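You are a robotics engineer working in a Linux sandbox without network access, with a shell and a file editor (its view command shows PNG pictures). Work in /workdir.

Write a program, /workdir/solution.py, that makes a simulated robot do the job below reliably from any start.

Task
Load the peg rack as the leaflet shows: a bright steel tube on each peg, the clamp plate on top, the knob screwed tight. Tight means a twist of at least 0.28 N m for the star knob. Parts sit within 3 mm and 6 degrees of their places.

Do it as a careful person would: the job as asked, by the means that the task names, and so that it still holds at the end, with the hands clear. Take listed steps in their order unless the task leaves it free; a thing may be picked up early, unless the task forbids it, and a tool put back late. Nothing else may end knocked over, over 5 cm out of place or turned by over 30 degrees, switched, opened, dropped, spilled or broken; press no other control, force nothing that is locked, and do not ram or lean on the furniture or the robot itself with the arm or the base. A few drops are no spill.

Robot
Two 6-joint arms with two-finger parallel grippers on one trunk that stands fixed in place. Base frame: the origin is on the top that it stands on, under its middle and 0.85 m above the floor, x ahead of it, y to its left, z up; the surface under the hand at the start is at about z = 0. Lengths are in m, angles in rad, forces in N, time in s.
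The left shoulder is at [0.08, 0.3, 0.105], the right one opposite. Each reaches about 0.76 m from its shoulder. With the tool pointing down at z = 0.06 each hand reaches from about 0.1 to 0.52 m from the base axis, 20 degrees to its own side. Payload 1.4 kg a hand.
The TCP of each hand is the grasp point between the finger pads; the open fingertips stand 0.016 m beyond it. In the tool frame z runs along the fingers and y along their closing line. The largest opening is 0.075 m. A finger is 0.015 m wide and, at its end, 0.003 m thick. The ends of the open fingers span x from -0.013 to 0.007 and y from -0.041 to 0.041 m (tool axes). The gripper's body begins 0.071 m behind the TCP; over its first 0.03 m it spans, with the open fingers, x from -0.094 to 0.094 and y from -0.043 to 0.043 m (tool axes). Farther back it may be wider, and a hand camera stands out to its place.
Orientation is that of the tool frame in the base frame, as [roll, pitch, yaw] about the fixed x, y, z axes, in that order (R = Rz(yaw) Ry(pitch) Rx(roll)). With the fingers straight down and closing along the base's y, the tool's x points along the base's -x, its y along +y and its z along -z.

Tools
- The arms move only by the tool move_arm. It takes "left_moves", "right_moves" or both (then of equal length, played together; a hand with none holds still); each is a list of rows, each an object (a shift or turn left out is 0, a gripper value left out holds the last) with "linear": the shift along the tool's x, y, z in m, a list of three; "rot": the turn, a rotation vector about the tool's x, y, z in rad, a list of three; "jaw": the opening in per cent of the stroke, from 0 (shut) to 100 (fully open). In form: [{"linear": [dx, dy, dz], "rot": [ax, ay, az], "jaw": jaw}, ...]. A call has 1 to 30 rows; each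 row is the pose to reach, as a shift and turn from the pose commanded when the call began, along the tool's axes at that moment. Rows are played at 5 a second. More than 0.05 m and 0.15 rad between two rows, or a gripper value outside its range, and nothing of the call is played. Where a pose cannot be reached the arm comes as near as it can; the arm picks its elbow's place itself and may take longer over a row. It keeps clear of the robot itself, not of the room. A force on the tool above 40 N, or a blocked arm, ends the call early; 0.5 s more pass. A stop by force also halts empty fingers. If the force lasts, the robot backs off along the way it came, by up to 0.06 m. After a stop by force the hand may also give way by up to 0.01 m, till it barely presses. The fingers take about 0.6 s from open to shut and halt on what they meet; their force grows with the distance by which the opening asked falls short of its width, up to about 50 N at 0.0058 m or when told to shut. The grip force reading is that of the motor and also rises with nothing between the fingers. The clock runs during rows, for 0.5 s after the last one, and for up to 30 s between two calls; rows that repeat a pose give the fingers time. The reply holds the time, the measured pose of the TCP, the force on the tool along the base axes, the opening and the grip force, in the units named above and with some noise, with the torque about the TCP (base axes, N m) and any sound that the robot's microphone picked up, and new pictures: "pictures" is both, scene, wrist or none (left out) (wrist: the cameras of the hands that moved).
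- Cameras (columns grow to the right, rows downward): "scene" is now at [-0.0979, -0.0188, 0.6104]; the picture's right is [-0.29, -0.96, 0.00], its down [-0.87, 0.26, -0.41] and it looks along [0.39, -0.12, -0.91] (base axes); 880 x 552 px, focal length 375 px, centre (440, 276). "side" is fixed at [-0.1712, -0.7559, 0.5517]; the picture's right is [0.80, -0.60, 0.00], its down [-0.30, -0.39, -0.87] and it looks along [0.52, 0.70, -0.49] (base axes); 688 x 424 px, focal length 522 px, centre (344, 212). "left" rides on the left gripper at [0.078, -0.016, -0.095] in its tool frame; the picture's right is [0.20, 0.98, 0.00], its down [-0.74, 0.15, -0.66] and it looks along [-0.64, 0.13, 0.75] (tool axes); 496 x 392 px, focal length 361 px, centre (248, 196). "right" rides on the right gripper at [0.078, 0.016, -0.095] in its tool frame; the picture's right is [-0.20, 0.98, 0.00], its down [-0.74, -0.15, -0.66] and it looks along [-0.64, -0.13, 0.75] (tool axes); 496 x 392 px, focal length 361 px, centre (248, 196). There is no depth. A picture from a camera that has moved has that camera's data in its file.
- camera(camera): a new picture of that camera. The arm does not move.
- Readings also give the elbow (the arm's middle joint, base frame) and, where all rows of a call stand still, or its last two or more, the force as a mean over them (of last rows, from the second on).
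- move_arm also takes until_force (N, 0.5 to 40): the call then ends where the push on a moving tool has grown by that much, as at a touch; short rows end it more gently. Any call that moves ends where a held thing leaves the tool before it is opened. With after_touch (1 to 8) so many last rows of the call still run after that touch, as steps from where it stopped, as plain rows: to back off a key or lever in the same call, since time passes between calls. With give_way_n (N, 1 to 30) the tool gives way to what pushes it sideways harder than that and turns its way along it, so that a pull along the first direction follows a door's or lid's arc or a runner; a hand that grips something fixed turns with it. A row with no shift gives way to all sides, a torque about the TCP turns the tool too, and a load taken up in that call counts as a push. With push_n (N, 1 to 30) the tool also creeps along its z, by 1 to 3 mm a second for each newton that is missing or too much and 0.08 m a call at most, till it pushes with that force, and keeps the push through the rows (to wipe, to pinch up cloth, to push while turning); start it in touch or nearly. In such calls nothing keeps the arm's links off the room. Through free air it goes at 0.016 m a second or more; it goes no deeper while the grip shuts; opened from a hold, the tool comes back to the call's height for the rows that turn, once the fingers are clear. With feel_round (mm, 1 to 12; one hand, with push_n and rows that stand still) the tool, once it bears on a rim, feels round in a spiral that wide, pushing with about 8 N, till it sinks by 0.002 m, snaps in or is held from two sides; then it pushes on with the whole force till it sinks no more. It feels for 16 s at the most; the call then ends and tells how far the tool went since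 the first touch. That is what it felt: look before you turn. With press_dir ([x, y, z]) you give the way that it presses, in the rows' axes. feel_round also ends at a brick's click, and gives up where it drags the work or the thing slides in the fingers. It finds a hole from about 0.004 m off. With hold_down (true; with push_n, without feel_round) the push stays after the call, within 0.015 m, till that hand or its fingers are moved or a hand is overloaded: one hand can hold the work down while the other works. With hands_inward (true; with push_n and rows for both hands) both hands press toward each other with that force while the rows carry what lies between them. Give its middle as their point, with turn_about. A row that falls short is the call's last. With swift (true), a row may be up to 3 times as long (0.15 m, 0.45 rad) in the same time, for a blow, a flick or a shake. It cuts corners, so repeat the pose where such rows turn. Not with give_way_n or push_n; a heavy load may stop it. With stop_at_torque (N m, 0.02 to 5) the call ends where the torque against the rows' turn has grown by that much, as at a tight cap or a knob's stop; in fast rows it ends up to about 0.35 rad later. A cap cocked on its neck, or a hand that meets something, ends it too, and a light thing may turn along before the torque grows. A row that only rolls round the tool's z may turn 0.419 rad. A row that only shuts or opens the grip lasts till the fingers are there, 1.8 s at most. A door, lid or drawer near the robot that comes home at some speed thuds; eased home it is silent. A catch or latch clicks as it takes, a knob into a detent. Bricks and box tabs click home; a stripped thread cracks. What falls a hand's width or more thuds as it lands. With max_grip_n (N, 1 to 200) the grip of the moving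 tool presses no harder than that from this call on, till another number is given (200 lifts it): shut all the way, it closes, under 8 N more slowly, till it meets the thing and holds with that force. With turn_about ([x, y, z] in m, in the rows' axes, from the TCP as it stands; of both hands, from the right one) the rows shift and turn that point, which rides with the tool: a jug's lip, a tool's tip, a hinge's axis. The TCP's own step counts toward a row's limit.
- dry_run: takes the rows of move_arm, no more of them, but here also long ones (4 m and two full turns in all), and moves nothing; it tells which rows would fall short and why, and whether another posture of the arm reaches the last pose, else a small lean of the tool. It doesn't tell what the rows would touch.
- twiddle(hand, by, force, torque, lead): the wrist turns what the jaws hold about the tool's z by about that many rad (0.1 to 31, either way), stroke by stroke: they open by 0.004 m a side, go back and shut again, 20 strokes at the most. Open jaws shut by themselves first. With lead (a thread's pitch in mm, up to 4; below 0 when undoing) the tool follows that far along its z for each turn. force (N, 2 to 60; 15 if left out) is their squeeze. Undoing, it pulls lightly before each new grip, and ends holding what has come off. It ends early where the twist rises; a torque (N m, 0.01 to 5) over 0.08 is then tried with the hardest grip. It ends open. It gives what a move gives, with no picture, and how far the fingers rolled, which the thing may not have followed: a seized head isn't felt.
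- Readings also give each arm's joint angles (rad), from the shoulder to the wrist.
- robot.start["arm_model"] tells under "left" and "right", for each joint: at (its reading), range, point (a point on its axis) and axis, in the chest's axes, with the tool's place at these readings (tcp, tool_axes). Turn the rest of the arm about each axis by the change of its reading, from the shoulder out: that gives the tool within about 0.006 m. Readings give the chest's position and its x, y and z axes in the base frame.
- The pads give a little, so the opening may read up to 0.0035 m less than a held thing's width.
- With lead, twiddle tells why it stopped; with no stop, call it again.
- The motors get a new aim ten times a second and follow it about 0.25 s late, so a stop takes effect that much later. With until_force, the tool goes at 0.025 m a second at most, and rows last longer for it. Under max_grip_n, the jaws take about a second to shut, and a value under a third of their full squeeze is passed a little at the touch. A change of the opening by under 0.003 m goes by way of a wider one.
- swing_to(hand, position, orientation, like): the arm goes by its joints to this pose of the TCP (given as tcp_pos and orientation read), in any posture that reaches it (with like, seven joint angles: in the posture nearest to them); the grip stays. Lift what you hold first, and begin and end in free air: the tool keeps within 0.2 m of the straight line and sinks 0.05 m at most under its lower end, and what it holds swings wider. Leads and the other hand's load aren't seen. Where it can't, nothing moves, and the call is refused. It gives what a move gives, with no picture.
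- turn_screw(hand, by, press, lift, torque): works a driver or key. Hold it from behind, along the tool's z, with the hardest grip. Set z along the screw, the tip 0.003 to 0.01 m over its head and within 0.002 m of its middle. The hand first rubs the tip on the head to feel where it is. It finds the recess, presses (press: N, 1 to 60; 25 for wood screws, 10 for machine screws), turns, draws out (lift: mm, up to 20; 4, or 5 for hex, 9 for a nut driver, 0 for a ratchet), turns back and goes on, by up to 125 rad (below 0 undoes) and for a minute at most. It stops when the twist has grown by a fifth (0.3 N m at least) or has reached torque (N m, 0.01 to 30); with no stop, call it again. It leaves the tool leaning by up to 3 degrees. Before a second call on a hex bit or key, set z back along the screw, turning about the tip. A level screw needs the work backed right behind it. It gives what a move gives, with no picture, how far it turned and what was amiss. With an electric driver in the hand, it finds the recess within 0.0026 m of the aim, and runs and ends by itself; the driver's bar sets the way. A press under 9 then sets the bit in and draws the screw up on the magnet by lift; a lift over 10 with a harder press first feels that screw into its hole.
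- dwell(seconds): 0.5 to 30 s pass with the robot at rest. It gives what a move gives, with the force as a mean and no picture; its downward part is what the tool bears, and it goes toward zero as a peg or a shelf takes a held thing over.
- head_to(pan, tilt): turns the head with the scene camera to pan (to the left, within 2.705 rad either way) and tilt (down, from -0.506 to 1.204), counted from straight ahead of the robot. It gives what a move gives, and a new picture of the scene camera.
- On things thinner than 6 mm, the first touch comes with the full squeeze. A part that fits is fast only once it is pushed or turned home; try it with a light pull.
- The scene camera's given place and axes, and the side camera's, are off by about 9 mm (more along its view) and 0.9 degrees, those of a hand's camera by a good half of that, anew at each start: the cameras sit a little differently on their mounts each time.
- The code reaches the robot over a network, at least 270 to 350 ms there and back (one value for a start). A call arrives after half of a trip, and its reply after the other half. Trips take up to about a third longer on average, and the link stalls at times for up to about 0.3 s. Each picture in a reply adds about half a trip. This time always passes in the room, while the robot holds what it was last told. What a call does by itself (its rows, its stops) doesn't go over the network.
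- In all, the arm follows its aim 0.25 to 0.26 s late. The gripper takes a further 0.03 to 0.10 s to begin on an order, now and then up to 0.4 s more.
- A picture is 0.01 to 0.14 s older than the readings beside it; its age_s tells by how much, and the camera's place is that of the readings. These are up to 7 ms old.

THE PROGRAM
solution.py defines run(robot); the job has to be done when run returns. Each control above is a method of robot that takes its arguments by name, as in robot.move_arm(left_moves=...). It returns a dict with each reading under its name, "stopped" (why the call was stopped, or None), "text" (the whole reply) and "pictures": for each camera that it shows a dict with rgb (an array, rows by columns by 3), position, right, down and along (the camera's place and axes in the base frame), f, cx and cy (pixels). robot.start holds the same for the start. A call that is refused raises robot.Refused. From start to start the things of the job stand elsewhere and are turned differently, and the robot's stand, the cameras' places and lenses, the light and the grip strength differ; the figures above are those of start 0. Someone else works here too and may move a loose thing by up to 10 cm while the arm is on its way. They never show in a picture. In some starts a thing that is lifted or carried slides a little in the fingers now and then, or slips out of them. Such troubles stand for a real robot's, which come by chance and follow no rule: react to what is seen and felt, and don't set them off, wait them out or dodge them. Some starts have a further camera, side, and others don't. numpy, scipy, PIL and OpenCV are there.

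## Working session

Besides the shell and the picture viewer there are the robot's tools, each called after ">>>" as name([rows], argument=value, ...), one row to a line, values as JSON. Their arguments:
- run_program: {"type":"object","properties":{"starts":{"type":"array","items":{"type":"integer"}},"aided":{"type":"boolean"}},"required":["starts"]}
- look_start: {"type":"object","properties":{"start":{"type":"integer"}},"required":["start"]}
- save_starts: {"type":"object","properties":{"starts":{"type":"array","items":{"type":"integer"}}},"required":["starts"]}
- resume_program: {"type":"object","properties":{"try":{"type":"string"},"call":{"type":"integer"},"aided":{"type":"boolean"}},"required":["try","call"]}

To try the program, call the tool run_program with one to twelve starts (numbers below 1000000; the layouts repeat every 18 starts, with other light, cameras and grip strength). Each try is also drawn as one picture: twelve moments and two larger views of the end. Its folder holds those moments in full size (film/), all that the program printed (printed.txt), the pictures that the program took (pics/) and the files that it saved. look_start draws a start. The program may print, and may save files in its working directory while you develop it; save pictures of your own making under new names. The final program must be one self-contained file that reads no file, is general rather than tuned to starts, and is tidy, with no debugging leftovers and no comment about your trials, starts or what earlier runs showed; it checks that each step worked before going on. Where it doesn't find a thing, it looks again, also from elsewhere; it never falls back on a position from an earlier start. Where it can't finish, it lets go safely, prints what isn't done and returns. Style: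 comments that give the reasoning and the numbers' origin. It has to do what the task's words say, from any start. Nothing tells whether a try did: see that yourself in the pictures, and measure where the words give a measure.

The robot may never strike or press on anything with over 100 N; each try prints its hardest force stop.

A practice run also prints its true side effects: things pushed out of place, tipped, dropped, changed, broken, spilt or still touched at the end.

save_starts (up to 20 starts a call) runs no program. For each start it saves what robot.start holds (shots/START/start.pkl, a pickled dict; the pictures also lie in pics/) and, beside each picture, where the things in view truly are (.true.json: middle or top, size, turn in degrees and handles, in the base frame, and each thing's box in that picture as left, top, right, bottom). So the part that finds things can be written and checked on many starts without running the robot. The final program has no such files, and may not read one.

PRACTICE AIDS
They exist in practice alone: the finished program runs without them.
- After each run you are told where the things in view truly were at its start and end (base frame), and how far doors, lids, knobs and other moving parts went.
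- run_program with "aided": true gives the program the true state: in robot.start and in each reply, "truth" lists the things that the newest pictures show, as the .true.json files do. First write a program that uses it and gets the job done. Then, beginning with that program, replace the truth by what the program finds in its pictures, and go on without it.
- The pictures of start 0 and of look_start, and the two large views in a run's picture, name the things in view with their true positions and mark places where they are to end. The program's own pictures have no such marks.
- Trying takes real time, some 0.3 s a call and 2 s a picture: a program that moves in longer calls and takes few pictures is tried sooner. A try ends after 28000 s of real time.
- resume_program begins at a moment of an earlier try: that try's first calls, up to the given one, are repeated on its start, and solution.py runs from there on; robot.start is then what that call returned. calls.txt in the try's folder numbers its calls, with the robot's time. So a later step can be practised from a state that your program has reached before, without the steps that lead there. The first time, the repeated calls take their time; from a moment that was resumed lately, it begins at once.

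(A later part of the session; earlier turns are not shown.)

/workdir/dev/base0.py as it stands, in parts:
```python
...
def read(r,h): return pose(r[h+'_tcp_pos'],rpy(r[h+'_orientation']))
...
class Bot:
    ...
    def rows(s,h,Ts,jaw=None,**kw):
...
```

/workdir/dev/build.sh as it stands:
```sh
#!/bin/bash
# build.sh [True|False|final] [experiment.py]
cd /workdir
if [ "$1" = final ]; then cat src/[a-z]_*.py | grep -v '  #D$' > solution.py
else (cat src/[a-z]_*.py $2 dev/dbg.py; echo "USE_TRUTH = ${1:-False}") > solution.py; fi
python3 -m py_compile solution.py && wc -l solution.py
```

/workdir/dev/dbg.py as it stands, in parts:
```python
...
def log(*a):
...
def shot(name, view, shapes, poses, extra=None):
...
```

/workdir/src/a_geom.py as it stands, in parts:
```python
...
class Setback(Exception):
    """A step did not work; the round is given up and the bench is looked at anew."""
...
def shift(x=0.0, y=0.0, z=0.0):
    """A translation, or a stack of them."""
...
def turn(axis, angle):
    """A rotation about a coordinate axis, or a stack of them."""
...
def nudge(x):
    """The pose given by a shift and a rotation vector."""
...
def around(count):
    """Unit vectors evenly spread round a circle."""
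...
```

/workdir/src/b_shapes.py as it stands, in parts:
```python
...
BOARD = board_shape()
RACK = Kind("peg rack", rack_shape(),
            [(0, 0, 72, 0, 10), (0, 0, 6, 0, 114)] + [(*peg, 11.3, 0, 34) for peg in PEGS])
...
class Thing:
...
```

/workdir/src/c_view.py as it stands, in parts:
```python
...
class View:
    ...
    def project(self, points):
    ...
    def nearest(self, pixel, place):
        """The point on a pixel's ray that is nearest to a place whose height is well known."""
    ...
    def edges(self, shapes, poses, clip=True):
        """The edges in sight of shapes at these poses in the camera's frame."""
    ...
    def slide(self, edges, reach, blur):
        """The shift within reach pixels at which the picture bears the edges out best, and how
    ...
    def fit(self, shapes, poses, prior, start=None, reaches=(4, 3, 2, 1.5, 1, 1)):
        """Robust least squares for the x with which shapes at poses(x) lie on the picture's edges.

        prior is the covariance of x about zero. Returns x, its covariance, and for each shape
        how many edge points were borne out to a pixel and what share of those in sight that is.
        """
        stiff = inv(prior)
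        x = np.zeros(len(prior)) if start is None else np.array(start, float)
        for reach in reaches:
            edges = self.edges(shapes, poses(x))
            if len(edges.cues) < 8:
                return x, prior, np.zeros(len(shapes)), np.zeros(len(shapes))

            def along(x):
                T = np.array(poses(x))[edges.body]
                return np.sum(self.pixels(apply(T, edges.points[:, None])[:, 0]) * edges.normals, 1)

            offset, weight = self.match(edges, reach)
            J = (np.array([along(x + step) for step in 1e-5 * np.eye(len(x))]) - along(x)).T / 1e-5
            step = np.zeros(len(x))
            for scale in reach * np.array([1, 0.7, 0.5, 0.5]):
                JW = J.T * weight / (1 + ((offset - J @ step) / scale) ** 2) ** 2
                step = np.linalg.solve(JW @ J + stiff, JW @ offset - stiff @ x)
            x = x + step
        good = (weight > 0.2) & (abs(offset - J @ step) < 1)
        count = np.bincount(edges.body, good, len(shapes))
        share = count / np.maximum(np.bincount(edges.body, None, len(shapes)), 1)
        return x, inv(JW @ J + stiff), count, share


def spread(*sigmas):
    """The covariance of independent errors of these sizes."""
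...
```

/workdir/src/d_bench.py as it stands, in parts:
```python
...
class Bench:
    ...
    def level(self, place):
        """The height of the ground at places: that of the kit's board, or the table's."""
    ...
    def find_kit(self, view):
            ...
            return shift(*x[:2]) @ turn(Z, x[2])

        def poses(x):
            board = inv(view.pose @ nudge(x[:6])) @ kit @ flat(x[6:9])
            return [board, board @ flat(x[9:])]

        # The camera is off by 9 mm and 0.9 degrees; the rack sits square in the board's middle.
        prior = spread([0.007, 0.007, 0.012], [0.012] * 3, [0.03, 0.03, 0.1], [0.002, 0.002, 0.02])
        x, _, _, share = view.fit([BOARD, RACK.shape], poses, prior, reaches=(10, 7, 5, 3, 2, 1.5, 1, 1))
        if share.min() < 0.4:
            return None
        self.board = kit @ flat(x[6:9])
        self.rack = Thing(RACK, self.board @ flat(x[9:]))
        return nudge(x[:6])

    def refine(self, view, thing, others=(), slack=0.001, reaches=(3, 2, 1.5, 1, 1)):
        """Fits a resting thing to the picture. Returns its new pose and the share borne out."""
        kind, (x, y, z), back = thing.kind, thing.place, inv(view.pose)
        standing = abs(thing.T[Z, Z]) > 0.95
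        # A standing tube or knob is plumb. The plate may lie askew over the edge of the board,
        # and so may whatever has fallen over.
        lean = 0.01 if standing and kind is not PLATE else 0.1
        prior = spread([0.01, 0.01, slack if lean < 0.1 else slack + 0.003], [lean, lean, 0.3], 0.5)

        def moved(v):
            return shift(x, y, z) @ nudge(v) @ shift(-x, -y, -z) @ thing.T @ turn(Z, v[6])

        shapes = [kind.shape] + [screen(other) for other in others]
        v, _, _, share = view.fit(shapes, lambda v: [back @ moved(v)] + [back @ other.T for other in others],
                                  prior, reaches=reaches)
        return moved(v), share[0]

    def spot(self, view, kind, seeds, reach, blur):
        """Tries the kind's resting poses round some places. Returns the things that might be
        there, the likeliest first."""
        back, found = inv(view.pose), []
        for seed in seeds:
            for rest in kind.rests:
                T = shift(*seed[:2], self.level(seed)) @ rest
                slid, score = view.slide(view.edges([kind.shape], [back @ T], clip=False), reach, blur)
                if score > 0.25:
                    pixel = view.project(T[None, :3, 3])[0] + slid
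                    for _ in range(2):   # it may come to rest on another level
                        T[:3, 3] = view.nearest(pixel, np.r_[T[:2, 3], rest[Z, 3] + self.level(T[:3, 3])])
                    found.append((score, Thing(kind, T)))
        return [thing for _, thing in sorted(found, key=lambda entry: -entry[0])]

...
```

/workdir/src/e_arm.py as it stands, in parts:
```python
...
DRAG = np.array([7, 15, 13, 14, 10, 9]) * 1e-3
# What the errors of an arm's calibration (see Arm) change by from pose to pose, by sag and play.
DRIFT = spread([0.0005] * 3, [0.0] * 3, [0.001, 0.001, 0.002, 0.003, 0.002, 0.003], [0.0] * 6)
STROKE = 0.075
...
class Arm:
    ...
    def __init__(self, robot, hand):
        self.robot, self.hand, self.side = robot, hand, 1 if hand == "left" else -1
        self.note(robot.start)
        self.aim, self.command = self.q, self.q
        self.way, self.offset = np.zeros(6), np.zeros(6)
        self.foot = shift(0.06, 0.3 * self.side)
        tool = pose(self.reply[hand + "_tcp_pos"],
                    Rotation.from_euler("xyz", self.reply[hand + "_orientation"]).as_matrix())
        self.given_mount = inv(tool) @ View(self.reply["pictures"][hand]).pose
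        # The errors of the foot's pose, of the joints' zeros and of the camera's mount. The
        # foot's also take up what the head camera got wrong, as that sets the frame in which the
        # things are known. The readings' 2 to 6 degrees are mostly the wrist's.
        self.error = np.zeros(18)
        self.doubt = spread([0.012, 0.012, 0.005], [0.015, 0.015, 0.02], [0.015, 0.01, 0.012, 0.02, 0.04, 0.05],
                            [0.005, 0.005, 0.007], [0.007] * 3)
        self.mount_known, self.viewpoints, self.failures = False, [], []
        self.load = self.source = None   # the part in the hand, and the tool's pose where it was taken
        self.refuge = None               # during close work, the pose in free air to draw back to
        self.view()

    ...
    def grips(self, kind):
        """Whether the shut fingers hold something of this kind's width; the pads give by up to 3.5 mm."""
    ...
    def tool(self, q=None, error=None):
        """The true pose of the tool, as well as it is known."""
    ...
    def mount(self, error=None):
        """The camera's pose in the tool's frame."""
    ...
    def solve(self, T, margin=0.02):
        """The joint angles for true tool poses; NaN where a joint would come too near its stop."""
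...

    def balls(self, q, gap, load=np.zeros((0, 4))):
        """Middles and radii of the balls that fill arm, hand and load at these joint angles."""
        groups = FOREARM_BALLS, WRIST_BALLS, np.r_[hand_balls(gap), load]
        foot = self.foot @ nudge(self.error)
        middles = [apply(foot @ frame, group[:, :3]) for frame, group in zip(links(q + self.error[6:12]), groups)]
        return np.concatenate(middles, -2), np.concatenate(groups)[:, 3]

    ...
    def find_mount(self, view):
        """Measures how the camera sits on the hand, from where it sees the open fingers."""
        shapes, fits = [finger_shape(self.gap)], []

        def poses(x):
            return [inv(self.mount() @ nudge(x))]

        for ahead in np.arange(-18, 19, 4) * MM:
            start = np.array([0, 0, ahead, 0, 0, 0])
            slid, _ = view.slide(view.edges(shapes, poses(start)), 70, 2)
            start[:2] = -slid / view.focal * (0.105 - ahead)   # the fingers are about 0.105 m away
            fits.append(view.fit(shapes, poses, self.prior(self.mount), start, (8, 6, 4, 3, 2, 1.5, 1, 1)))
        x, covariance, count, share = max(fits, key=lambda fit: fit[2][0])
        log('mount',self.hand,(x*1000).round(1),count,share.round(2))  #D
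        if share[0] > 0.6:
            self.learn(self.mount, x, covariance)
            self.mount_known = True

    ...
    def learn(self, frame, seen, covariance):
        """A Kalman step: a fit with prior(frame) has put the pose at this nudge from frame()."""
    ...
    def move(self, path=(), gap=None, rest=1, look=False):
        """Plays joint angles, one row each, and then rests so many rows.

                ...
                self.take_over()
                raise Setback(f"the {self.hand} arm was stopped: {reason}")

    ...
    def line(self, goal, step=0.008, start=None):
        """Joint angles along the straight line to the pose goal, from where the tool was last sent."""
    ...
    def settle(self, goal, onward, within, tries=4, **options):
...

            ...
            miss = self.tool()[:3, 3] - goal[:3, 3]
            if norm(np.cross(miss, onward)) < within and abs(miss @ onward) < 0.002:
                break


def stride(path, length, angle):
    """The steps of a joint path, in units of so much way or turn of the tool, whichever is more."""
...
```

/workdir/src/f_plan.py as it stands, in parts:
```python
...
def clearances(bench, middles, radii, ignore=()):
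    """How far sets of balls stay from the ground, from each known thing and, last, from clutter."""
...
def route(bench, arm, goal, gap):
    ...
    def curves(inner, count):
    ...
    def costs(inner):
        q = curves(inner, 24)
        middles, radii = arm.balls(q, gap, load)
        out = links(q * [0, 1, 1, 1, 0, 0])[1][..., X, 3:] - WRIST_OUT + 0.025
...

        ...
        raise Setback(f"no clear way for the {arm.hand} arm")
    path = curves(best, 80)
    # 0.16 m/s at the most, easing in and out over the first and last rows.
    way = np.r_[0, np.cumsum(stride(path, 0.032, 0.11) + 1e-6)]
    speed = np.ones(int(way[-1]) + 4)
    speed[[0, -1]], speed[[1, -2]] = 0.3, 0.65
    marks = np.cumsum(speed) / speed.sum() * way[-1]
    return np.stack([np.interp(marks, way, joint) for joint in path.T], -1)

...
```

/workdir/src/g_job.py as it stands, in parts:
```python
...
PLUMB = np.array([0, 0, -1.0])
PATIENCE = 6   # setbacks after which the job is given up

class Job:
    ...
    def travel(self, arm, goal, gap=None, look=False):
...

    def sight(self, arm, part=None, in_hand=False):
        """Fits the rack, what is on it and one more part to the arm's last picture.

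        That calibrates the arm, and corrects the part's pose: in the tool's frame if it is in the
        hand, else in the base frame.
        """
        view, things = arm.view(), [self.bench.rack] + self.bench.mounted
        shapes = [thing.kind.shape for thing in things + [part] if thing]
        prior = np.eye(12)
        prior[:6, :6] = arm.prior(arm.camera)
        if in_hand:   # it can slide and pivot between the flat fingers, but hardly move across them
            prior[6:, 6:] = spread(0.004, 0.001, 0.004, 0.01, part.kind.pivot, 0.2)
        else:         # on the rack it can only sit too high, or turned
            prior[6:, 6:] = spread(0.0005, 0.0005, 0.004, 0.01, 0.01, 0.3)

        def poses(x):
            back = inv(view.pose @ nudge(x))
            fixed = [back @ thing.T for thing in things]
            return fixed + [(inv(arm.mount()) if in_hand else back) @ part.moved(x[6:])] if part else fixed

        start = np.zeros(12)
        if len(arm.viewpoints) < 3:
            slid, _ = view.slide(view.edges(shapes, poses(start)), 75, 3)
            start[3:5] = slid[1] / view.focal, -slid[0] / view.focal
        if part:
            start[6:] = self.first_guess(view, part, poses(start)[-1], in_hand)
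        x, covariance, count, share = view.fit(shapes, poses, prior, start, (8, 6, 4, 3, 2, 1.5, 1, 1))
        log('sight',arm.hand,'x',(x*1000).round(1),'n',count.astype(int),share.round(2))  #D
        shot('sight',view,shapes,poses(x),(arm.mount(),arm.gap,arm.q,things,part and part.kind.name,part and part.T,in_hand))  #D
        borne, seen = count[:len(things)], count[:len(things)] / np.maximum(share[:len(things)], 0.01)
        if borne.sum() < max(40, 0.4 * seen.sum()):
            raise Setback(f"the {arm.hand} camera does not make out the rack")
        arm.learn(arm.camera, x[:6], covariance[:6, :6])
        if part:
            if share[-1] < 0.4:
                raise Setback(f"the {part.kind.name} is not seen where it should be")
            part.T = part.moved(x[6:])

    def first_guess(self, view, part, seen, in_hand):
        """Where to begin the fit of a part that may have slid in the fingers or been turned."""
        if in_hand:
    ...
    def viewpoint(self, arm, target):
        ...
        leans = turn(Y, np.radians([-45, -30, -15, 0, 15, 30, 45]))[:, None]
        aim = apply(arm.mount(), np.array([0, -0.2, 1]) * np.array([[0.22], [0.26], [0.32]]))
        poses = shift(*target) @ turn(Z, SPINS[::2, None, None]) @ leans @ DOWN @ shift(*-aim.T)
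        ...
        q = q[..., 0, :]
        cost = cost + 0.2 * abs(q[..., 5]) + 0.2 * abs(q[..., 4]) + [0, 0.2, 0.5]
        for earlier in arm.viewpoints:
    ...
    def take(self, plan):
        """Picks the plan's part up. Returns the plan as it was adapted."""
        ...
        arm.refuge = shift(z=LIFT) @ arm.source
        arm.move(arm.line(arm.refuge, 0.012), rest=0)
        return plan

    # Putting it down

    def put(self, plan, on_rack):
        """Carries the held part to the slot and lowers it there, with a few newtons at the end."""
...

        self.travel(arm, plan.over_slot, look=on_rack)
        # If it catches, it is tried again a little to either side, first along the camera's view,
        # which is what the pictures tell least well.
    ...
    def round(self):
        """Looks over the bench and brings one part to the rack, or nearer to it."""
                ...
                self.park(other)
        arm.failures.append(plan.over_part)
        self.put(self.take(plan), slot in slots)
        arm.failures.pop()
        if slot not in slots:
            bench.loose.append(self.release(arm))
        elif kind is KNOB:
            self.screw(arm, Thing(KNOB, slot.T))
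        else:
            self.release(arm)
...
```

View /workdir/v/m.png

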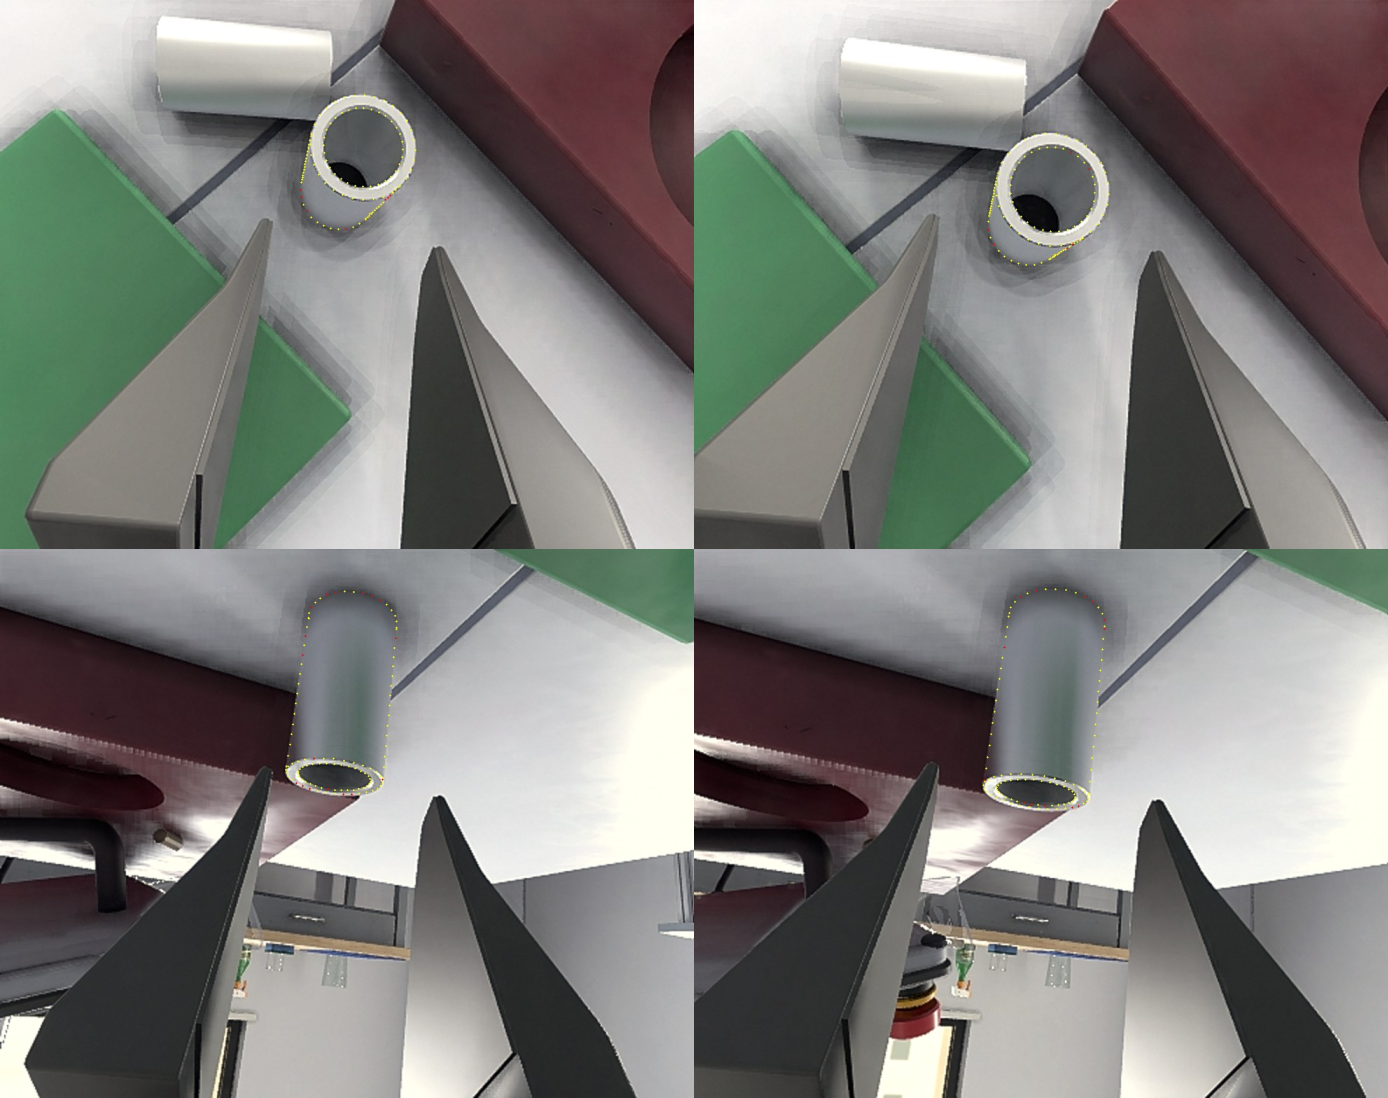

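```bash
cd /workdir && python3 - <<'E'
s=open('src/f_plan.py').read()
s=s.replace("""    path = curves(best, 80)
    # 0.16 m/s at the most, easing in and out over the first and last rows.
    way = np.r_[0, np.cumsum(stride(path, 0.032, 0.11) + 1e-6)]
""","""    path = curves(best, 80)
    # The joints trail their commands unequally, which bends the path in step with the speed. So
    # that is 0.16 m/s in the open and a quarter of it next to things, and eases in and out.
    room = clearances(bench, *arm.balls(path[1:], gap, load)).min(-1)
    way = np.r_[0, np.cumsum(stride(path, 0.032, 0.11) / np.clip(room / 0.05, 0.25, 1) + 1e-6)]
""")
s=s.replace("""        q = curves(inner, 24)
""","""        q = curves(inner, 28)
""")
open('src/f_plan.py','w').write(s)

s=open('src/e_arm.py').read()
s=s.replace("""            if norm(np.cross(miss, onward)) < within and abs(miss @ onward) < 0.002:
                break
""","""            if norm(miss) > 0.012:
                raise Setback(f"the {self.hand} hand is held up")
            if norm(np.cross(miss, onward)) < within and abs(miss @ onward) < 0.002:
                break
""")
s=s.replace("""    def balls(self, q, gap""","""    def above(self, q, rise):
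        \"\"\"Joint angles that put the tool so much higher than q does. Where the wrist cannot keep
        it as upright there, it leans out from the arm's foot.\"\"\"
        T = self.tool(q)
        pivot = shift(*T[:3, 3]) @ turn(Z, q[0])
        poses = shift(z=rise) @ pivot @ turn(Y, -0.04 * np.arange(8)) @ inv(pivot) @ T
        return next((raised for raised in self.solve(poses) if np.isfinite(raised[0])), q)

    def balls(self, q, gap""")
s=s.replace("""        self.doubt = spread([0.012, 0.012, 0.005], [0.015, 0.015, 0.02], [0.015, 0.01, 0.012, 0.02, 0.04, 0.05],
                            [0.005, 0.005, 0.007], [0.007] * 3)
""","""        self.doubt = UNCALIBRATED + spread([0.0] * 12, [0.005, 0.005, 0.007], [0.007] * 3)
""")
s=s.replace("""        # things are known. The readings' 2 to 6 degrees are mostly the wrist's.
""","""        # things are known.
""")
s=s.replace("""# What the errors of an arm's calibration (see Arm) change by from pose to pose, by sag and play.
""","""# The errors of an arm's calibration (see Arm) to begin with, the readings' 2 to 6 degrees being
# mostly the wrist's, and what they change by from pose to pose, by sag and play.
UNCALIBRATED = spread([0.012, 0.012, 0.005], [0.015, 0.015, 0.02], [0.015, 0.01, 0.012, 0.02, 0.04, 0.05], [0.0] * 6)
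""")
open('src/e_arm.py','w').write(s)

s=open('src/g_job.py').read()
a=s.index("    def sight(self"); b=s.index("    def first_guess")
s=s[:a]+'''    def sight(self, arm, part=None, in_hand=False):
        """Fits the rack, what is on it and one more part to the arm's last picture.

        That calibrates the arm, and corrects the part's pose: in the tool's frame if it is in the
        hand, else in the base frame.
        """
        view, things = arm.view(), [self.bench.rack] + self.bench.mounted
        shapes = [thing.kind.shape for thing in things + [part] if thing]
        prior = np.eye(12)
        if in_hand:   # it can slide and pivot between the flat fingers, but hardly move across them
            prior[6:, 6:] = spread(0.004, 0.001, 0.004, 0.01, part.kind.pivot, 0.2)
        else:         # on the rack it can only sit too high, or turned
            prior[6:, 6:] = spread(0.0005, 0.0005, 0.004, 0.01, 0.01, 0.3)

        def poses(x):
            back = inv(view.pose @ nudge(x))
            fixed = [back @ thing.T for thing in things]
            return fixed + [(inv(arm.mount()) if in_hand else back) @ part.moved(x[6:])] if part else fixed

        def fit(search):
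            start = np.zeros(12)
            if search:
                slid, _ = view.slide(view.edges(shapes[:len(things)], poses(start)), 75, 3)
                start[3:5] = slid[1] / view.focal, -slid[0] / view.focal
            if part:
                start[6:] = self.first_guess(view, part, poses(start)[-1], in_hand)
            prior[:6, :6] = arm.prior(arm.camera)
            x, covariance, borne, seen = view.fit(shapes, poses, prior, start, (8, 6, 4, 3, 2, 1.5, 1, 1))
            log('sight',arm.hand,'x',(x*1000).round(1),'n',borne.astype(int),(borne/np.maximum(seen,1)).round(2))  #D
            shot('sight',view,shapes,poses(x),(arm.mount(),arm.gap,arm.q,things,part and part.kind.name,part and part.T,in_hand))  #D
            rack_share = borne[:len(things)].sum() / max(seen[:len(things)].sum(), 60)
            return x, covariance, rack_share, borne[-1] / max(seen[-1], 10)

        x, covariance, rack_share, part_share = fit(search=len(arm.viewpoints) < 3)
        if rack_share < 0.55:   # the rack may have been pushed
            arm.doubt = arm.doubt + UNCALIBRATED / 4
            x, covariance, rack_share, part_share = fit(search=True)
        if rack_share < 0.5:
            raise Setback(f"the {arm.hand} camera does not make out the rack")
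        arm.learn(arm.camera, x[:6], covariance[:6, :6])
        if part:
            if part_share < 0.45:
                raise Setback(f"the {part.kind.name} is not seen where it should be")
            part.T = part.moved(x[6:])

'''+s[b:]
s=s.replace("np.array([[0.22], [0.26], [0.32]]))","np.array([[0.22], [0.26], [0.32], [0.4]]))").replace("+ [0, 0.2, 0.5]","+ [0, 0.2, 0.5, 1]")
s=s.replace("""        arm.move(arm.line(arm.refuge, 0.012), rest=0)
        return plan""","""        arm.move(arm.line(arm.refuge, 0.012), rest=0)
        if not arm.grips(kind):
            raise Slip(f"the {kind.name} slipped out")
        return plan""")
s=s.replace("""        self.travel(arm, plan.over_slot, look=on_rack)
""","""        self.travel(arm, arm.above(plan.over_slot, 0.035), look=on_rack)   # over the tubes' tops
""")
s=s.replace("""        arm.failures.append(plan.over_part)
        self.put(self.take(plan), slot in slots)
        arm.failures.pop()
""","""        try:
            self.put(self.take(plan), slot in slots)
        except Setback:
            if arm.load is None or arm.grips(kind):   # a slip is no fault of the plan
                arm.failures.append(plan.over_part)
            raise
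""").replace("raise Slip(","raise Setback(")
s=s.replace("PATIENCE = 6 ","PATIENCE = 8 ")
open('src/g_job.py','w').write(s)

s=open('src/c_view.py').read()
s=s.replace("""        how many edge points were borne out to a pixel and what share of those in sight that is.""","""        how many edge points were borne out to a pixel and how many are in sight.""")
s=s.replace("""        count = np.bincount(edges.body, good, len(shapes))
        share = count / np.maximum(np.bincount(edges.body, None, len(shapes)), 1)
        return x, inv(JW @ J + stiff), count, share""","""        borne, seen = (np.bincount(edges.body, weights, len(shapes)) for weights in (good, None))
        return x, inv(JW @ J + stiff), borne, seen""")
open('src/c_view.py','w').write(s)
s=open('src/d_bench.py').read()
s=s.replace("""        x, _, _, share = view.fit([BOARD, RACK.shape], poses, prior, reaches=(10, 7, 5, 3, 2, 1.5, 1, 1))
        if share.min() < 0.4:""","""        x, _, borne, seen = view.fit([BOARD, RACK.shape], poses, prior, reaches=(10, 7, 5, 3, 2, 1.5, 1, 1))
        if (borne <= 0.4 * seen).any():""")
s=s.replace("""        v, _, _, share = view.fit(""","""        v, _, borne, seen = view.fit(""").replace("return moved(v), share[0]","return moved(v), borne[0] / max(seen[0], 1)")
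s=s.replace("""            for rest in kind.rests:
                T = shift(*seed[:2], self.level(seed)) @ rest
                slid, score = view.slide(view.edges([kind.shape], [back @ T], clip=False), reach, blur)
                if score > 0.25:
                    pixel = view.project(T[None, :3, 3])[0] + slid
                    for _ in range(2):   # it may come to rest on another level
                        T[:3, 3] = view.nearest(pixel, np.r_[T[:2, 3], rest[Z, 3] + self.level(T[:3, 3])])
                    found.append((score, Thing(kind, T)))""","""            for level in set(self.level(seed[:2] + 0.025 * around(4))):
              for rest in kind.rests:
                T = shift(*seed[:2], level) @ rest
                slid, score = view.slide(view.edges([kind.shape], [back @ T], clip=False), reach, blur)
                if score > 0.25:
                    T[:3, 3] = view.nearest(view.project(T[None, :3, 3])[0] + slid, T[:3, 3])
                    if level in self.level(T[:2, 3] + 0.006 * around(4)):
                        found.append((score, Thing(kind, T)))""")
open('src/d_bench.py','w').write(s)
s=open('src/e_arm.py').read()
s=s.replace("x, covariance, count, share = max(fits","x, covariance, borne, seen = max(fits").replace("count,share.round(2))  #D","borne,seen)  #D").replace("if share[0] > 0.6:","if borne[0] > 0.6 * seen[0]:")
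open('src/e_arm.py','w').write(s)
E
cat > dev/S <<'E'
#!/bin/bash
# summary of setbacks and plans for run dirs
for d in "$@"; do echo "== $d $(tail -1 runs/$d/printed.txt | cut -c1-80) $(grep cpu runs/$d/log.txt | tail -1)"; grep -E "SETBACK|Traceback|REPLY.*heard" runs/$d/log.txt | cut -c1-150; done
E
chmod +x dev/S; dev/build.sh True
```

```text
1647 solution.py
```

>>> run_program(starts=[12,6,0,1,2,3], aided=true)

```text
start 12: the program ran to its end; ended at 1038 s after 368 calls; force stops 0; side effects: none; picture: runs/020_start12/film.png
truly, at the start (base frame, m): bright tube middle [0.373, 0.038, 0.03], turned 58.0 degrees; bright tube middle [0.165, 0.02, 0.03], turned 149.0 degrees; bright tube middle [0.198, 0.227, 0.03], turned 161.0 degrees; bright tube middle [0.335, 0.224, 0.03], turned -168.0 degrees; bright tube middle [0.178, 0.136, 0.03], turned 38.0 degrees; bright tube middle [0.407, 0.097, 0.03], turned -102.0 degrees; clamp plate middle [0.216, -0.333, 0.031], turned 33.0 degrees; star knob middle [0.239, -0.501, 0.016], turned -69.0 degrees; black cylinder middle [0.461, -0.236, 0.059], turned 58.0 degrees; loose back film margin middle [0.423, 0.401, 0.169], turned to -0.0 degrees (shut -100.0, open 100.0); black cylinder middle [0.41, -0.183, 0.059], turned 21.0 degrees; black cylinder middle [0.512, -0.181, 0.059], turned 95.0 degrees; wooden dowel middle [0.323, 0.44, 0.049], turned -55.0 degrees; emergency stop button middle [0.287, 0.436, 0.145], slid to 0.0 (shut 0.0, open 0.005); black cylinder middle [0.46, -0.13, 0.059], turned -16.0 degrees; teach pendant middle [0.379, 0.522, 0.101], turned -90.0 degrees
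truly, at the end (base frame, m): bright tube middle [0.235, -0.096, 0.052], turned 12.0 degrees; bright tube middle [0.28, -0.076, 0.052], turned 113.0 degrees; bright tube middle [0.229, -0.145, 0.052], turned 93.0 degrees; bright tube middle [0.314, -0.156, 0.052], turned 16.0 degrees; bright tube middle [0.321, -0.106, 0.052], turned -9.0 degrees; bright tube middle [0.269, -0.176, 0.052], turned -162.0 degrees; clamp plate middle [0.275, -0.126, 0.091], turned 23.0 degrees; star knob middle [0.274, -0.126, 0.126], turned -7.0 degrees
truly, parts that move: loose back film margin turns from -100 (shut) to 100 (open) degrees: -0 at the start, -0 to -0 on the way, -0 at the end; emergency stop button slides from 0 (shut) to 5 (open) mm: 0 at the start, 0 to 0 on the way, 0 at the end; loose front film margin turns from -100 (shut) to 100 (open) degrees: 0.1 at the start, 0.1 to 0.1 on the way, 0.1 at the end
Setback: the star knob is not seen where it should be
The rack is loaded and the knob is tight.

start 6: the program ran to its end; ended at 1145 s after 410 calls; force stops 0; side effects: none; picture: runs/020_start6/film.png
truly, at the start (base frame, m): bright tube middle [0.201, 0.509, 0.03], turned -89.0 degrees; bright tube middle [0.151, 0.458, 0.03], turned -58.0 degrees; bright tube middle [0.383, 0.242, 0.03], turned -112.0 degrees; bright tube middle [0.324, 0.358, 0.042], turned 62.0 degrees; bright tube middle [0.287, 0.538, 0.03], turned 158.0 degrees; bright tube middle [0.309, 0.445, 0.042], turned -134.0 degrees; clamp plate middle [0.164, -0.002, 0.026], turned 130.0 degrees; star knob middle [0.209, -0.183, 0.016], turned -3.0 degrees; black cylinder middle [0.509, 0.224, 0.059], turned -53.0 degrees; black cylinder middle [0.46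, 0.17, 0.059], turned -16.0 degrees; black cylinder middle [0.563, 0.278, 0.059], turned -90.0 degrees; black cylinder middle [0.41, 0.117, 0.059], turned 21.0 degrees; peg rack middle [0.275, 0.17, 0.069], turned -90.0 degrees; green kit board middle [0.275, 0.17, 0.006], turned -90.0 degrees; black cylinder middle [0.512, 0.119, 0.059], turned 95.0 degrees; black cylinder middle [0.461, 0.064, 0.059], turned 58.0 degrees
truly, at the end (base frame, m): bright tube middle [0.231, 0.144, 0.052], turned 170.0 degrees; bright tube middle [0.232, 0.195, 0.052], turned -156.0 degrees; bright tube middle [0.318, 0.194, 0.052], turned -122.0 degrees; bright tube middle [0.274, 0.219, 0.052], turned 30.0 degrees; bright tube middle [0.318, 0.144, 0.052], turned 107.0 degrees; bright tube middle [0.274, 0.119, 0.052], turned 155.0 degrees; clamp plate middle [0.275, 0.169, 0.091], turned -150.0 degrees; star knob middle [0.275, 0.169, 0.126], turned 32.0 degrees
truly, parts that move: loose back film margin turns from -100 (shut) to 100 (open) degrees: -0 at the start, -0 to -0 on the way, -0 at the end; emergency stop button slides from 0 (shut) to 5 (open) mm: 0 at the start, 0 to 0 on the way, 0 at the end; loose front film margin turns from -100 (shut) to 100 (open) degrees: 0.1 at the start, 0.1 to 0.1 on the way, 0.1 at the end
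Setback: the star knob is not seen where it should be
Setback: the left arm cannot follow a straight line
Setback: the star knob is not seen where it should be
Setback: the left arm cannot follow a straight line
Setback: the star knob is not seen where it should be
Setback: the left arm cannot follow a straight line
Setback: the star knob is not seen where it should be
Setback: the left arm cannot follow a straight line
The rack is loaded and the knob is tight.

start 0: the program ran to its end; ended at 626 s after 163 calls; force stops 0; side effects: none; picture: runs/020_start0/film.png
truly, at the start (base frame, m): bright tube middle [0.406, 0.294, 0.016], turned 98.0 degrees; bright tube middle [0.349, 0.134, 0.042], turned 24.0 degrees; bright tube middle [0.404, 0.192, 0.03], turned -31.0 degrees; bright tube middle [0.136, -0.126, 0.03], turned -39.0 degrees; bright tube middle [0.253, 0.265, 0.042], turned -19.0 degrees; bright tube middle [0.173, 0.014, 0.03], turned -85.0 degrees; clamp plate middle [0.275, -0.2, 0.031], turned -70.0 degrees; star knob middle [0.163, -0.373, 0.016], turned 125.0 degrees; black cylinder middle [0.461, -0.136, 0.059], turned 58.0 degrees; black cylinder middle [0.41, -0.083, 0.059], turned 21.0 degrees; black cylinder middle [0.512, -0.081, 0.059], turned 95.0 degrees; wooden dowel middle [0.323, 0.54, 0.049], turned -55.0 degrees; emergency stop button middle [0.287, 0.536, 0.145], slid to 0.0 (shut 0.0, open 0.005); black cylinder middle [0.563, 0.078, 0.059], turned -90.0 degrees; black cylinder middle [0.46, -0.03, 0.059], turned -16.0 degrees; black cylinder middle [0.509, 0.024, 0.059], turned -53.0 degrees
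truly, at the end (base frame, m): bright tube middle [0.406, 0.294, 0.016], turned 98.0 degrees; bright tube middle [0.275, 0.02, 0.052], turned 5.0 degrees; bright tube middle [0.318, -0.005, 0.052], turned -60.0 degrees; bright tube middle [0.275, -0.08, 0.052], turned -58.0 degrees; bright tube middle [0.231, -0.055, 0.052], turned -57.0 degrees; bright tube middle [0.232, -0.006, 0.052], turned -105.0 degrees; clamp plate middle [0.275, -0.2, 0.031], turned -70.0 degrees; star knob middle [0.163, -0.373, 0.016], turned 125.0 degrees
truly, parts that move: emergency stop button slides from 0 (shut) to 5 (open) mm: 0 at the start, 0 to 0 on the way, 0 at the end; loose back film margin turns from -100 (shut) to 100 (open) degrees: -0 at the start, -0 to -0 on the way, -0 at the end; loose front film margin turns from -100 (shut) to 100 (open) degrees: 0.1 at the start, 0.1 to 0.1 on the way, 0.1 at the end
Setback: the tube is not where it was seen
Setback: the tube cannot be gripped as it lies
Setback: the tube cannot be gripped as it lies
Setback: the tube is not where it was seen
Setback: the tube is not where it was seen
Setback: the tube is not where it was seen
Setback: the tube is not where it was seen
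Setback: the tube is not where it was seen
Not in place: 1 tube, 1 clamp plate, 1 star knob

start 1: the program ran to its end; ended at 924 s after 217 calls; force stops 0; side effects: none; picture: runs/020_start1/film.png
truly, at the start (base frame, m): bright tube middle [0.381, 0.001, 0.03], turned -71.0 degrees; bright tube middle [0.293, 0.035, 0.042], turned 124.0 degrees; bright tube middle [0.142, -0.05, 0.03], turned 128.0 degrees; bright tube middle [0.148, 0.094, 0.016], turned -155.0 degrees; bright tube middle [0.413, 0.139, 0.03], turned 81.0 degrees; bright tube middle [0.224, 0.209, 0.03], turned 171.0 degrees; clamp plate middle [0.275, -0.3, 0.031], turned -70.0 degrees; star knob middle [0.139, -0.389, 0.016], turned -56.0 degrees; black cylinder middle [0.461, -0.236, 0.059], turned 58.0 degrees; loose back film margin middle [0.423, 0.401, 0.169], turned to -0.0 degrees (shut -100.0, open 100.0); black cylinder middle [0.41, -0.183, 0.059], turned 21.0 degrees; black cylinder middle [0.512, -0.181, 0.059], turned 95.0 degrees; emergency stop button middle [0.287, 0.436, 0.145], slid to 0.0 (shut 0.0, open 0.005); wooden dowel middle [0.323, 0.44, 0.049], turned -55.0 degrees; black cylinder middle [0.46, -0.13, 0.059], turned -16.0 degrees; teach pendant middle [0.379, 0.522, 0.101], turned -90.0 degrees
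truly, at the end (base frame, m): bright tube middle [0.274, -0.08, 0.052], turned -88.0 degrees; bright tube middle [0.232, -0.104, 0.052], turned 94.0 degrees; bright tube middle [0.274, -0.18, 0.052], turned 38.0 degrees; bright tube middle [0.148, 0.094, 0.016], turned -155.0 degrees; bright tube middle [0.231, -0.154, 0.052], turned 11.0 degrees; bright tube middle [0.318, -0.105, 0.052], turned -19.0 degrees; clamp plate middle [0.275, -0.3, 0.031], turned -70.0 degrees; star knob middle [0.139, -0.389, 0.016], turned -56.0 degrees
truly, parts that move: loose back film margin turns from -100 (shut) to 100 (open) degrees: -0 at the start, -0 to -0 on the way, -0 at the end; emergency stop button slides from 0 (shut) to 5 (open) mm: 0 at the start, 0 to 0 on the way, 0 at the end; loose front film margin turns from -100 (shut) to 100 (open) degrees: 0.1 at the start, 0.1 to 0.1 on the way, 0.1 at the end
Setback: the tube cannot be gripped as it lies
Setback: the tube cannot be gripped as it lies
Setback: the tube cannot be gripped as it lies
Setback: the tube cannot be gripped as it lies
Setback: the tube cannot be gripped as it lies
Setback: the tube cannot be gripped as it lies
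Setback: the tube cannot be gripped as it lies
Setback: the tube cannot be gripped as it lies
Not in place: 1 tube, 1 clamp plate, 1 star knob

start 2: the program ran to its end; ended at 82 s after 29 calls; force stops 0; side effects: none; picture: runs/020_start2/film.png
truly, at the start (base frame, m): bright tube middle [0.357, 0.02, 0.016], turned 92.0 degrees; bright tube middle [0.325, 0.161, 0.03], turned 47.0 degrees; bright tube middle [0.263, 0.021, 0.042], turned 66.0 degrees; bright tube middle [0.25, 0.237, 0.03], turned 39.0 degrees; bright tube middle [0.175, -0.017, 0.042], turned 134.0 degrees; bright tube middle [0.128, 0.053, 0.03], turned -16.0 degrees; clamp plate middle [0.262, -0.292, 0.031], turned 6.0 degrees; star knob middle [0.232, -0.413, 0.028], turned 12.0 degrees; black cylinder middle [0.411, -0.236, 0.059], turned 58.0 degrees; black cylinder middle [0.36, -0.183, 0.059], turned 21.0 degrees; black cylinder middle [0.462, -0.181, 0.059], turned 95.0 degrees; wooden dowel middle [0.273, 0.44, 0.049], turned -55.0 degrees; black cylinder middle [0.41, -0.13, 0.059], turned -16.0 degrees; peg rack middle [0.225, -0.13, 0.069], turned -90.0 degrees; green kit board middle [0.225, -0.13, 0.006], turned -90.0 degrees; red fixture board middle [0.428, 0.494, 0.072], turned -88.0 degrees
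truly, at the end (base frame, m): bright tube middle [0.357, 0.02, 0.016], turned 92.0 degrees; bright tube middle [0.325, 0.161, 0.03], turned 47.0 degrees; bright tube middle [0.263, 0.021, 0.042], turned 66.0 degrees; bright tube middle [0.25, 0.237, 0.03], turned 39.0 degrees; bright tube middle [0.175, -0.017, 0.042], turned 134.0 degrees; bright tube middle [0.128, 0.053, 0.03], turned -16.0 degrees; clamp plate middle [0.262, -0.292, 0.031], turned 6.0 degrees; star knob middle [0.232, -0.413, 0.028], turned 12.0 degrees
Setback: the right hand cannot get a view of the rack
Setback: the right hand cannot get a view of the rack
Setback: the right hand cannot get a view of the rack
Setback: the right hand cannot get a view of the rack
Setback: the right hand cannot get a view of the rack
Setback: the right hand cannot get a view of the rack
Setback: the right hand cannot get a view of the rack
Setback: the right hand cannot get a view of the rack
Not in place: 6 tube, 1 clamp plate, 1 star knob

start 3: the program ran to its end; ended at 732 s after 168 calls; force stops 0; side effects: none; picture: runs/020_start3/film.png
truly, at the start (base frame, m): bright tube middle [0.136, 0.185, 0.016], turned -92.0 degrees; bright tube middle [0.191, 0.327, 0.016], turned 14.0 degrees; bright tube middle [0.284, 0.188, 0.042], turned -152.0 degrees; bright tube middle [0.401, 0.205, 0.03], turned -139.0 degrees; bright tube middle [0.153, 0.117, 0.03], turned 20.0 degrees; bright tube middle [0.389, 0.145, 0.03], turned 4.0 degrees; clamp plate middle [0.318, -0.203, 0.031], turned 177.0 degrees; star knob middle [0.186, -0.358, 0.016], turned 135.0 degrees; black cylinder middle [0.461, -0.136, 0.059], turned 58.0 degrees; black cylinder middle [0.41, -0.083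, 0.059], turned 21.0 degrees; black cylinder middle [0.512, -0.081, 0.059], turned 95.0 degrees; emergency stop button middle [0.287, 0.536, 0.145], slid to 0.0 (shut 0.0, open 0.005); black cylinder middle [0.563, 0.078, 0.059], turned -90.0 degrees; black cylinder middle [0.46, -0.03, 0.059], turned -16.0 degrees; black cylinder middle [0.509, 0.024, 0.059], turned -53.0 degrees; peg rack middle [0.275, -0.03, 0.069], turned -90.0 degrees
truly, at the end (base frame, m): bright tube middle [0.136, 0.185, 0.016], turned -92.0 degrees; bright tube middle [0.191, 0.327, 0.016], turned 14.0 degrees; bright tube middle [0.231, -0.054, 0.052], turned 167.0 degrees; bright tube middle [0.231, -0.004, 0.052], turned 170.0 degrees; bright tube middle [0.319, -0.005, 0.052], turned -11.0 degrees; bright tube middle [0.275, 0.02, 0.052], turned -27.0 degrees; clamp plate middle [0.318, -0.203, 0.031], turned 177.0 degrees; star knob middle [0.186, -0.358, 0.016], turned 135.0 degrees
truly, parts that move: emergency stop button slides from 0 (shut) to 5 (open) mm: 0 at the start, 0 to 0 on the way, 0 at the end; loose back film margin turns from -100 (shut) to 100 (open) degrees: -0 at the start, -0 to -0 on the way, -0 at the end; loose front film margin turns from -100 (shut) to 100 (open) degrees: 0.1 at the start, -11.9 to 0.1 on the way, -11.9 at the end; blue reset key slides from 0 (shut) to 2 (open) mm: -0 at the start, -0 to -0 on the way, -0 at the end; control box main switch turns from 0 (shut) to 90 (open) degrees: 0 at the start, 0 to 0 on the way, 0 at the end
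Setback: the tube is not where it was seen
Setback: the tube is not where it was seen
Setback: the tube is not where it was seen
Setback: the left hand is held up
Setback: the left arm was stopped: it does not follow its rows
Setback: the tube is not where it was seen
Setback: the left arm was stopped: it does not follow its rows
Setback: the left arm was stopped: it does not follow its rows
Not in place: 2 tube, 1 clamp plate, 1 star knob
```

```bash
cd /workdir && dev/L 020_start12 8 170 | grep -v -E "replan|again" | awk '/sight/{c++; if(c>5 && $0 !~ /0\.[0-4][0-9]*\]/) next} {print}' | head -50; dev/L 020_start6 8 170 | grep -B1 -A1 SETBACK | head -20; dev/L 020_start2 | head -5
```

```text
162 575 PLAN star knob right [ 0.236 -0.5 0.016] -> True [ 0.273 -0.129 0.135] (0.77, 0.48, 0.22, 0) [-0.64 -0.01 2.05 1.13 0.05 -1.74] [ 0.83 -0. 1.69 1.47 
168 595 grip 0.0402 55.7
170 603 sight right x [ 0.8 -0.4 0.6 -0.4 -0.1 4.9 -2.5 -0.1 2.4 -0.1 -1.7 48.7] n [ 32 21 19 9 0 44 0 158 23] [0.8 0.55 0.86 0.9 0. 0.92 0. 0.87 0.7
171 607 sight right x [ -0.5 0.9 0.5 0.2 1.4 -3. 0.1 0.1 -0.1 -0.8 -0.7 -12.3] n [ 12 14 5 22 2 32 0 147 20] [0.8 0.47 1. 0.81 0.4 0.78 0
175 617 over [-0.7 0.7 -0.1]
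176 619 down -0.004 0.004 [-0.6 -0.8 -7. ] [0.7, 3.4, 6.9]
177 621 sight right x [-0.6 0.3 0.2 -0.6 -0.5 -3.5 -0.1 -0. 0.1 -0.6 -0.8 -1.4] n [ 10 13 4 30 4 39 0 142 21] [0.67 0.43 0.57 0.94 0.5 0.95 0. 0.86 0.6
178 625 sight right x [ 0.4 -0.1 -0.2 0.7 1.1 1.9 0.3 0.2 -0.3 -0.8 -0.5 2. ] n [ 13 12 3 31 4 37 0 137 21] [1. 0.43 0.6 0.91 0.4 0.95 0. 0.85 0.6
180 630 over [ 0.6 -0.3 0.2]
181 632 down -0.004 0.0057 [-1.4 -0.8 -5.2] [2.8, 1.5, 8.3]
182 634 sight right x [ 0.5 -1.2 -1. 3. -3.4 3.3 -0. -0. 0. -0.5 -0.8 -3.5] n [ 12 14 4 30 6 33 0 139 21] [0.86 0.48 0.8 0.91 0.67 0.87 0. 0.85 0.6
184 641 over [ 0.4 0.1 -0.5]
185 643 down -0.004 -0.0021 [ -1. 0.1 -13.1] [4.2, 7.4, 4.9]
199 667 knob [-0.4 0.9 7.5] [0.11 0.11 0.09 0.09] [([0.275, -0.13, 0.134], 146.0, 0)]
217 704 knob [-0.7 1.3 7.1] [0.09 0.11 0.08 0.07] [([0.275, -0.13, 0.133], -89.0, 0)]
235 741 sight right x [ 0. 0.3 -0.4 1.5 1.8 -0.4 0.1 0.2 -0.5 -1. 0.3 350.4] n [ 5 0 18 11 0 17 25 125 52] [0.71 0. 1. 0.79 0. 0.55 0
235 741 knob [-0.5 1.4 6.6] [0.07 0.09 0.08 0.11] [([0.275, -0.13, 0.132], 35.0, 0)]
253 777 knob [-0.6 1.4 5.5] [0.11 0.13 0.1 0.08] [([0.275, -0.13, 0.131], 157.0, 0)]
271 814 knob [-0.4 1.5 4.8] [0.11 0.06 0.1 0.1 ] [([0.275, -0.13, 0.13], -80.0, 0)]
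289 850 knob [-0.6 1.4 3.6] [0.1 0.08 0.12 0.12] [([0.275, -0.13, 0.129], 43.0, 0)]
307 888 knob [-0.7 1.4 2.6] [0.12 0.14 0.1 0.1 ] [([0.275, -0.13, 0.128], 167.0, 0)]
325 924 knob [-0.5 1.5 1.7] [0.12 0.12 0.08 0.12] [([0.275, -0.13, 0.127], -72.0, 0)]
343 962 knob [-0.5 1.5 0.8] [0.05 0.11 0.09 0.09] [([0.275, -0.13, 0.126], 49.0, 0)]
349 978 twist 0.27 tcp [ 274. -130.8 133.9] q5 -1.365 c-q [-10. 13. -13. 11. 3. 39.] F [-4.2, -5.4, -0.1] M [0.31, -0.08, 0.37] gap 0.0408 None
350 980 twist 0.50 tcp [ 274.1 -131.1 133.6] q5 -1.246 c-q [-11. 17. -19. 11. 2. 68.] F [-4.6, -4.8, 0.1] M [0.22, 0.05, 0.6] gap 0.0408 None
351 982 SETBACK the star knob is not seen where it should be
360 1015 knob [ 0.3 -0.4 -0.3] [0.09 0.09 0.37 0.6 ] [([0.275, -0.13, 0.126], 6.0, 0)]
364 1023 twist 0.77 tcp [ 273.6 -125.4 131.9] q5 -1.679 c-q [ -3. 15. -17. -13. -10. 91.] F [-2.7, -6.0, 0.2] M [0.06, -0.1, 0.87] gap 0.0407 None
365 1024 knob [ 0.3 -0.5 -0.3] [0.09 0.37 0.6 0.87] [([0.274, -0.126, 0.126], -7.0, 0)]
368 1038 cpu 99
216 693 sight left x [ 1.3 0.3 0.8 -0.6 0.6 4.6 0. 0.3 -2.7 -1.8 -0.1 -422.4] n [ 19 3 46 15 2 33 49 170 26] [1. 0.5 0.9 0.58 
216 693 SETBACK the star knob is not seen where it should be
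217 695 SETBACK the left arm cannot follow a straight line
224 720 sight left x [ -0.8 0.7 1.2 -3.5 2.5 -4.8 -0.2 -0. -0.5 0.7 -1.4 -216.3] n [ 15 22 19 1 2 23 43 126 42] [0.88 0.88 0.86 1. 
--
242 753 sight left x [ 0.4 0.3 0.9 -0.8 -2.7 2.5 -0.2 0.3 -2.3 -1.4 -0.9 82.3] n [ 19 6 37 15 3 34 46 169 20] [0.86 0.86 0.88 0.62 0.38 0.87 0.9 0.94 0.34
242 753 SETBACK the star knob is not seen where it should be
243 755 SETBACK the left arm cannot follow a straight line
250 780 sight left x [ -0.2 0.5 0.2 -0.6 2.7 -2.1 -0.3 -0. -0.4 1. -1.7 -214. ] n [ 16 25 18 1 2 20 39 134 43] [0.89 1. 0.82 1. 
--
287 852 sight left x [ 0.1 0. -0.3 1.4 -0.9 0.6 -0.1 0.2 -1.1 -0.4 -0.2 323.8] n [ 17 6 37 7 4 32 40 163 21] [0.81 1. 0.92 0.3 0.57 0.82 0.
287 852 SETBACK the star knob is not seen where it should be
288 855 SETBACK the left arm cannot follow a straight line
295 880 sight left x [ -0.6 0.1 0.3 -0.3 2.5 -2.7 -0.4 0.1 -1.2 0. -0.6 -217. ] n [ 18 10 20 10 3 20 40 129 37] [0.9 0.77 1. 0.91 
--
349 989 sight left x [ -0.4 -0.8 -0.3 1.4 0.6 -4. -0.1 0.3 -1.2 -2. -0.3 -410.4] n [ 22 16 31 3 12 28 33 157 24] [0.92 0.89 0.91 0.23 
349 989 SETBACK the star knob is not seen where it should be
350 992 SETBACK the left arm cannot follow a straight line
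356 1015 sight left x [ -0.9 0.6 0.2 -4. -0.2 -0.3 0.4 0.4 -2.9 -1. 1.1 -220.5] n [ 21 36 20 6 34 2 1 159 39] [0.91 0.9 0.74 0.33 
 6 19 SETBACK the right hand cannot get a view of the rack
 9 27 SETBACK the right hand cannot get a view of the rack
 12 35 SETBACK the right hand cannot get a view of the rack
 15 43 SETBACK the right hand cannot get a view of the rack
 18 51 SETBACK the right hand cannot get a view of the rack
```

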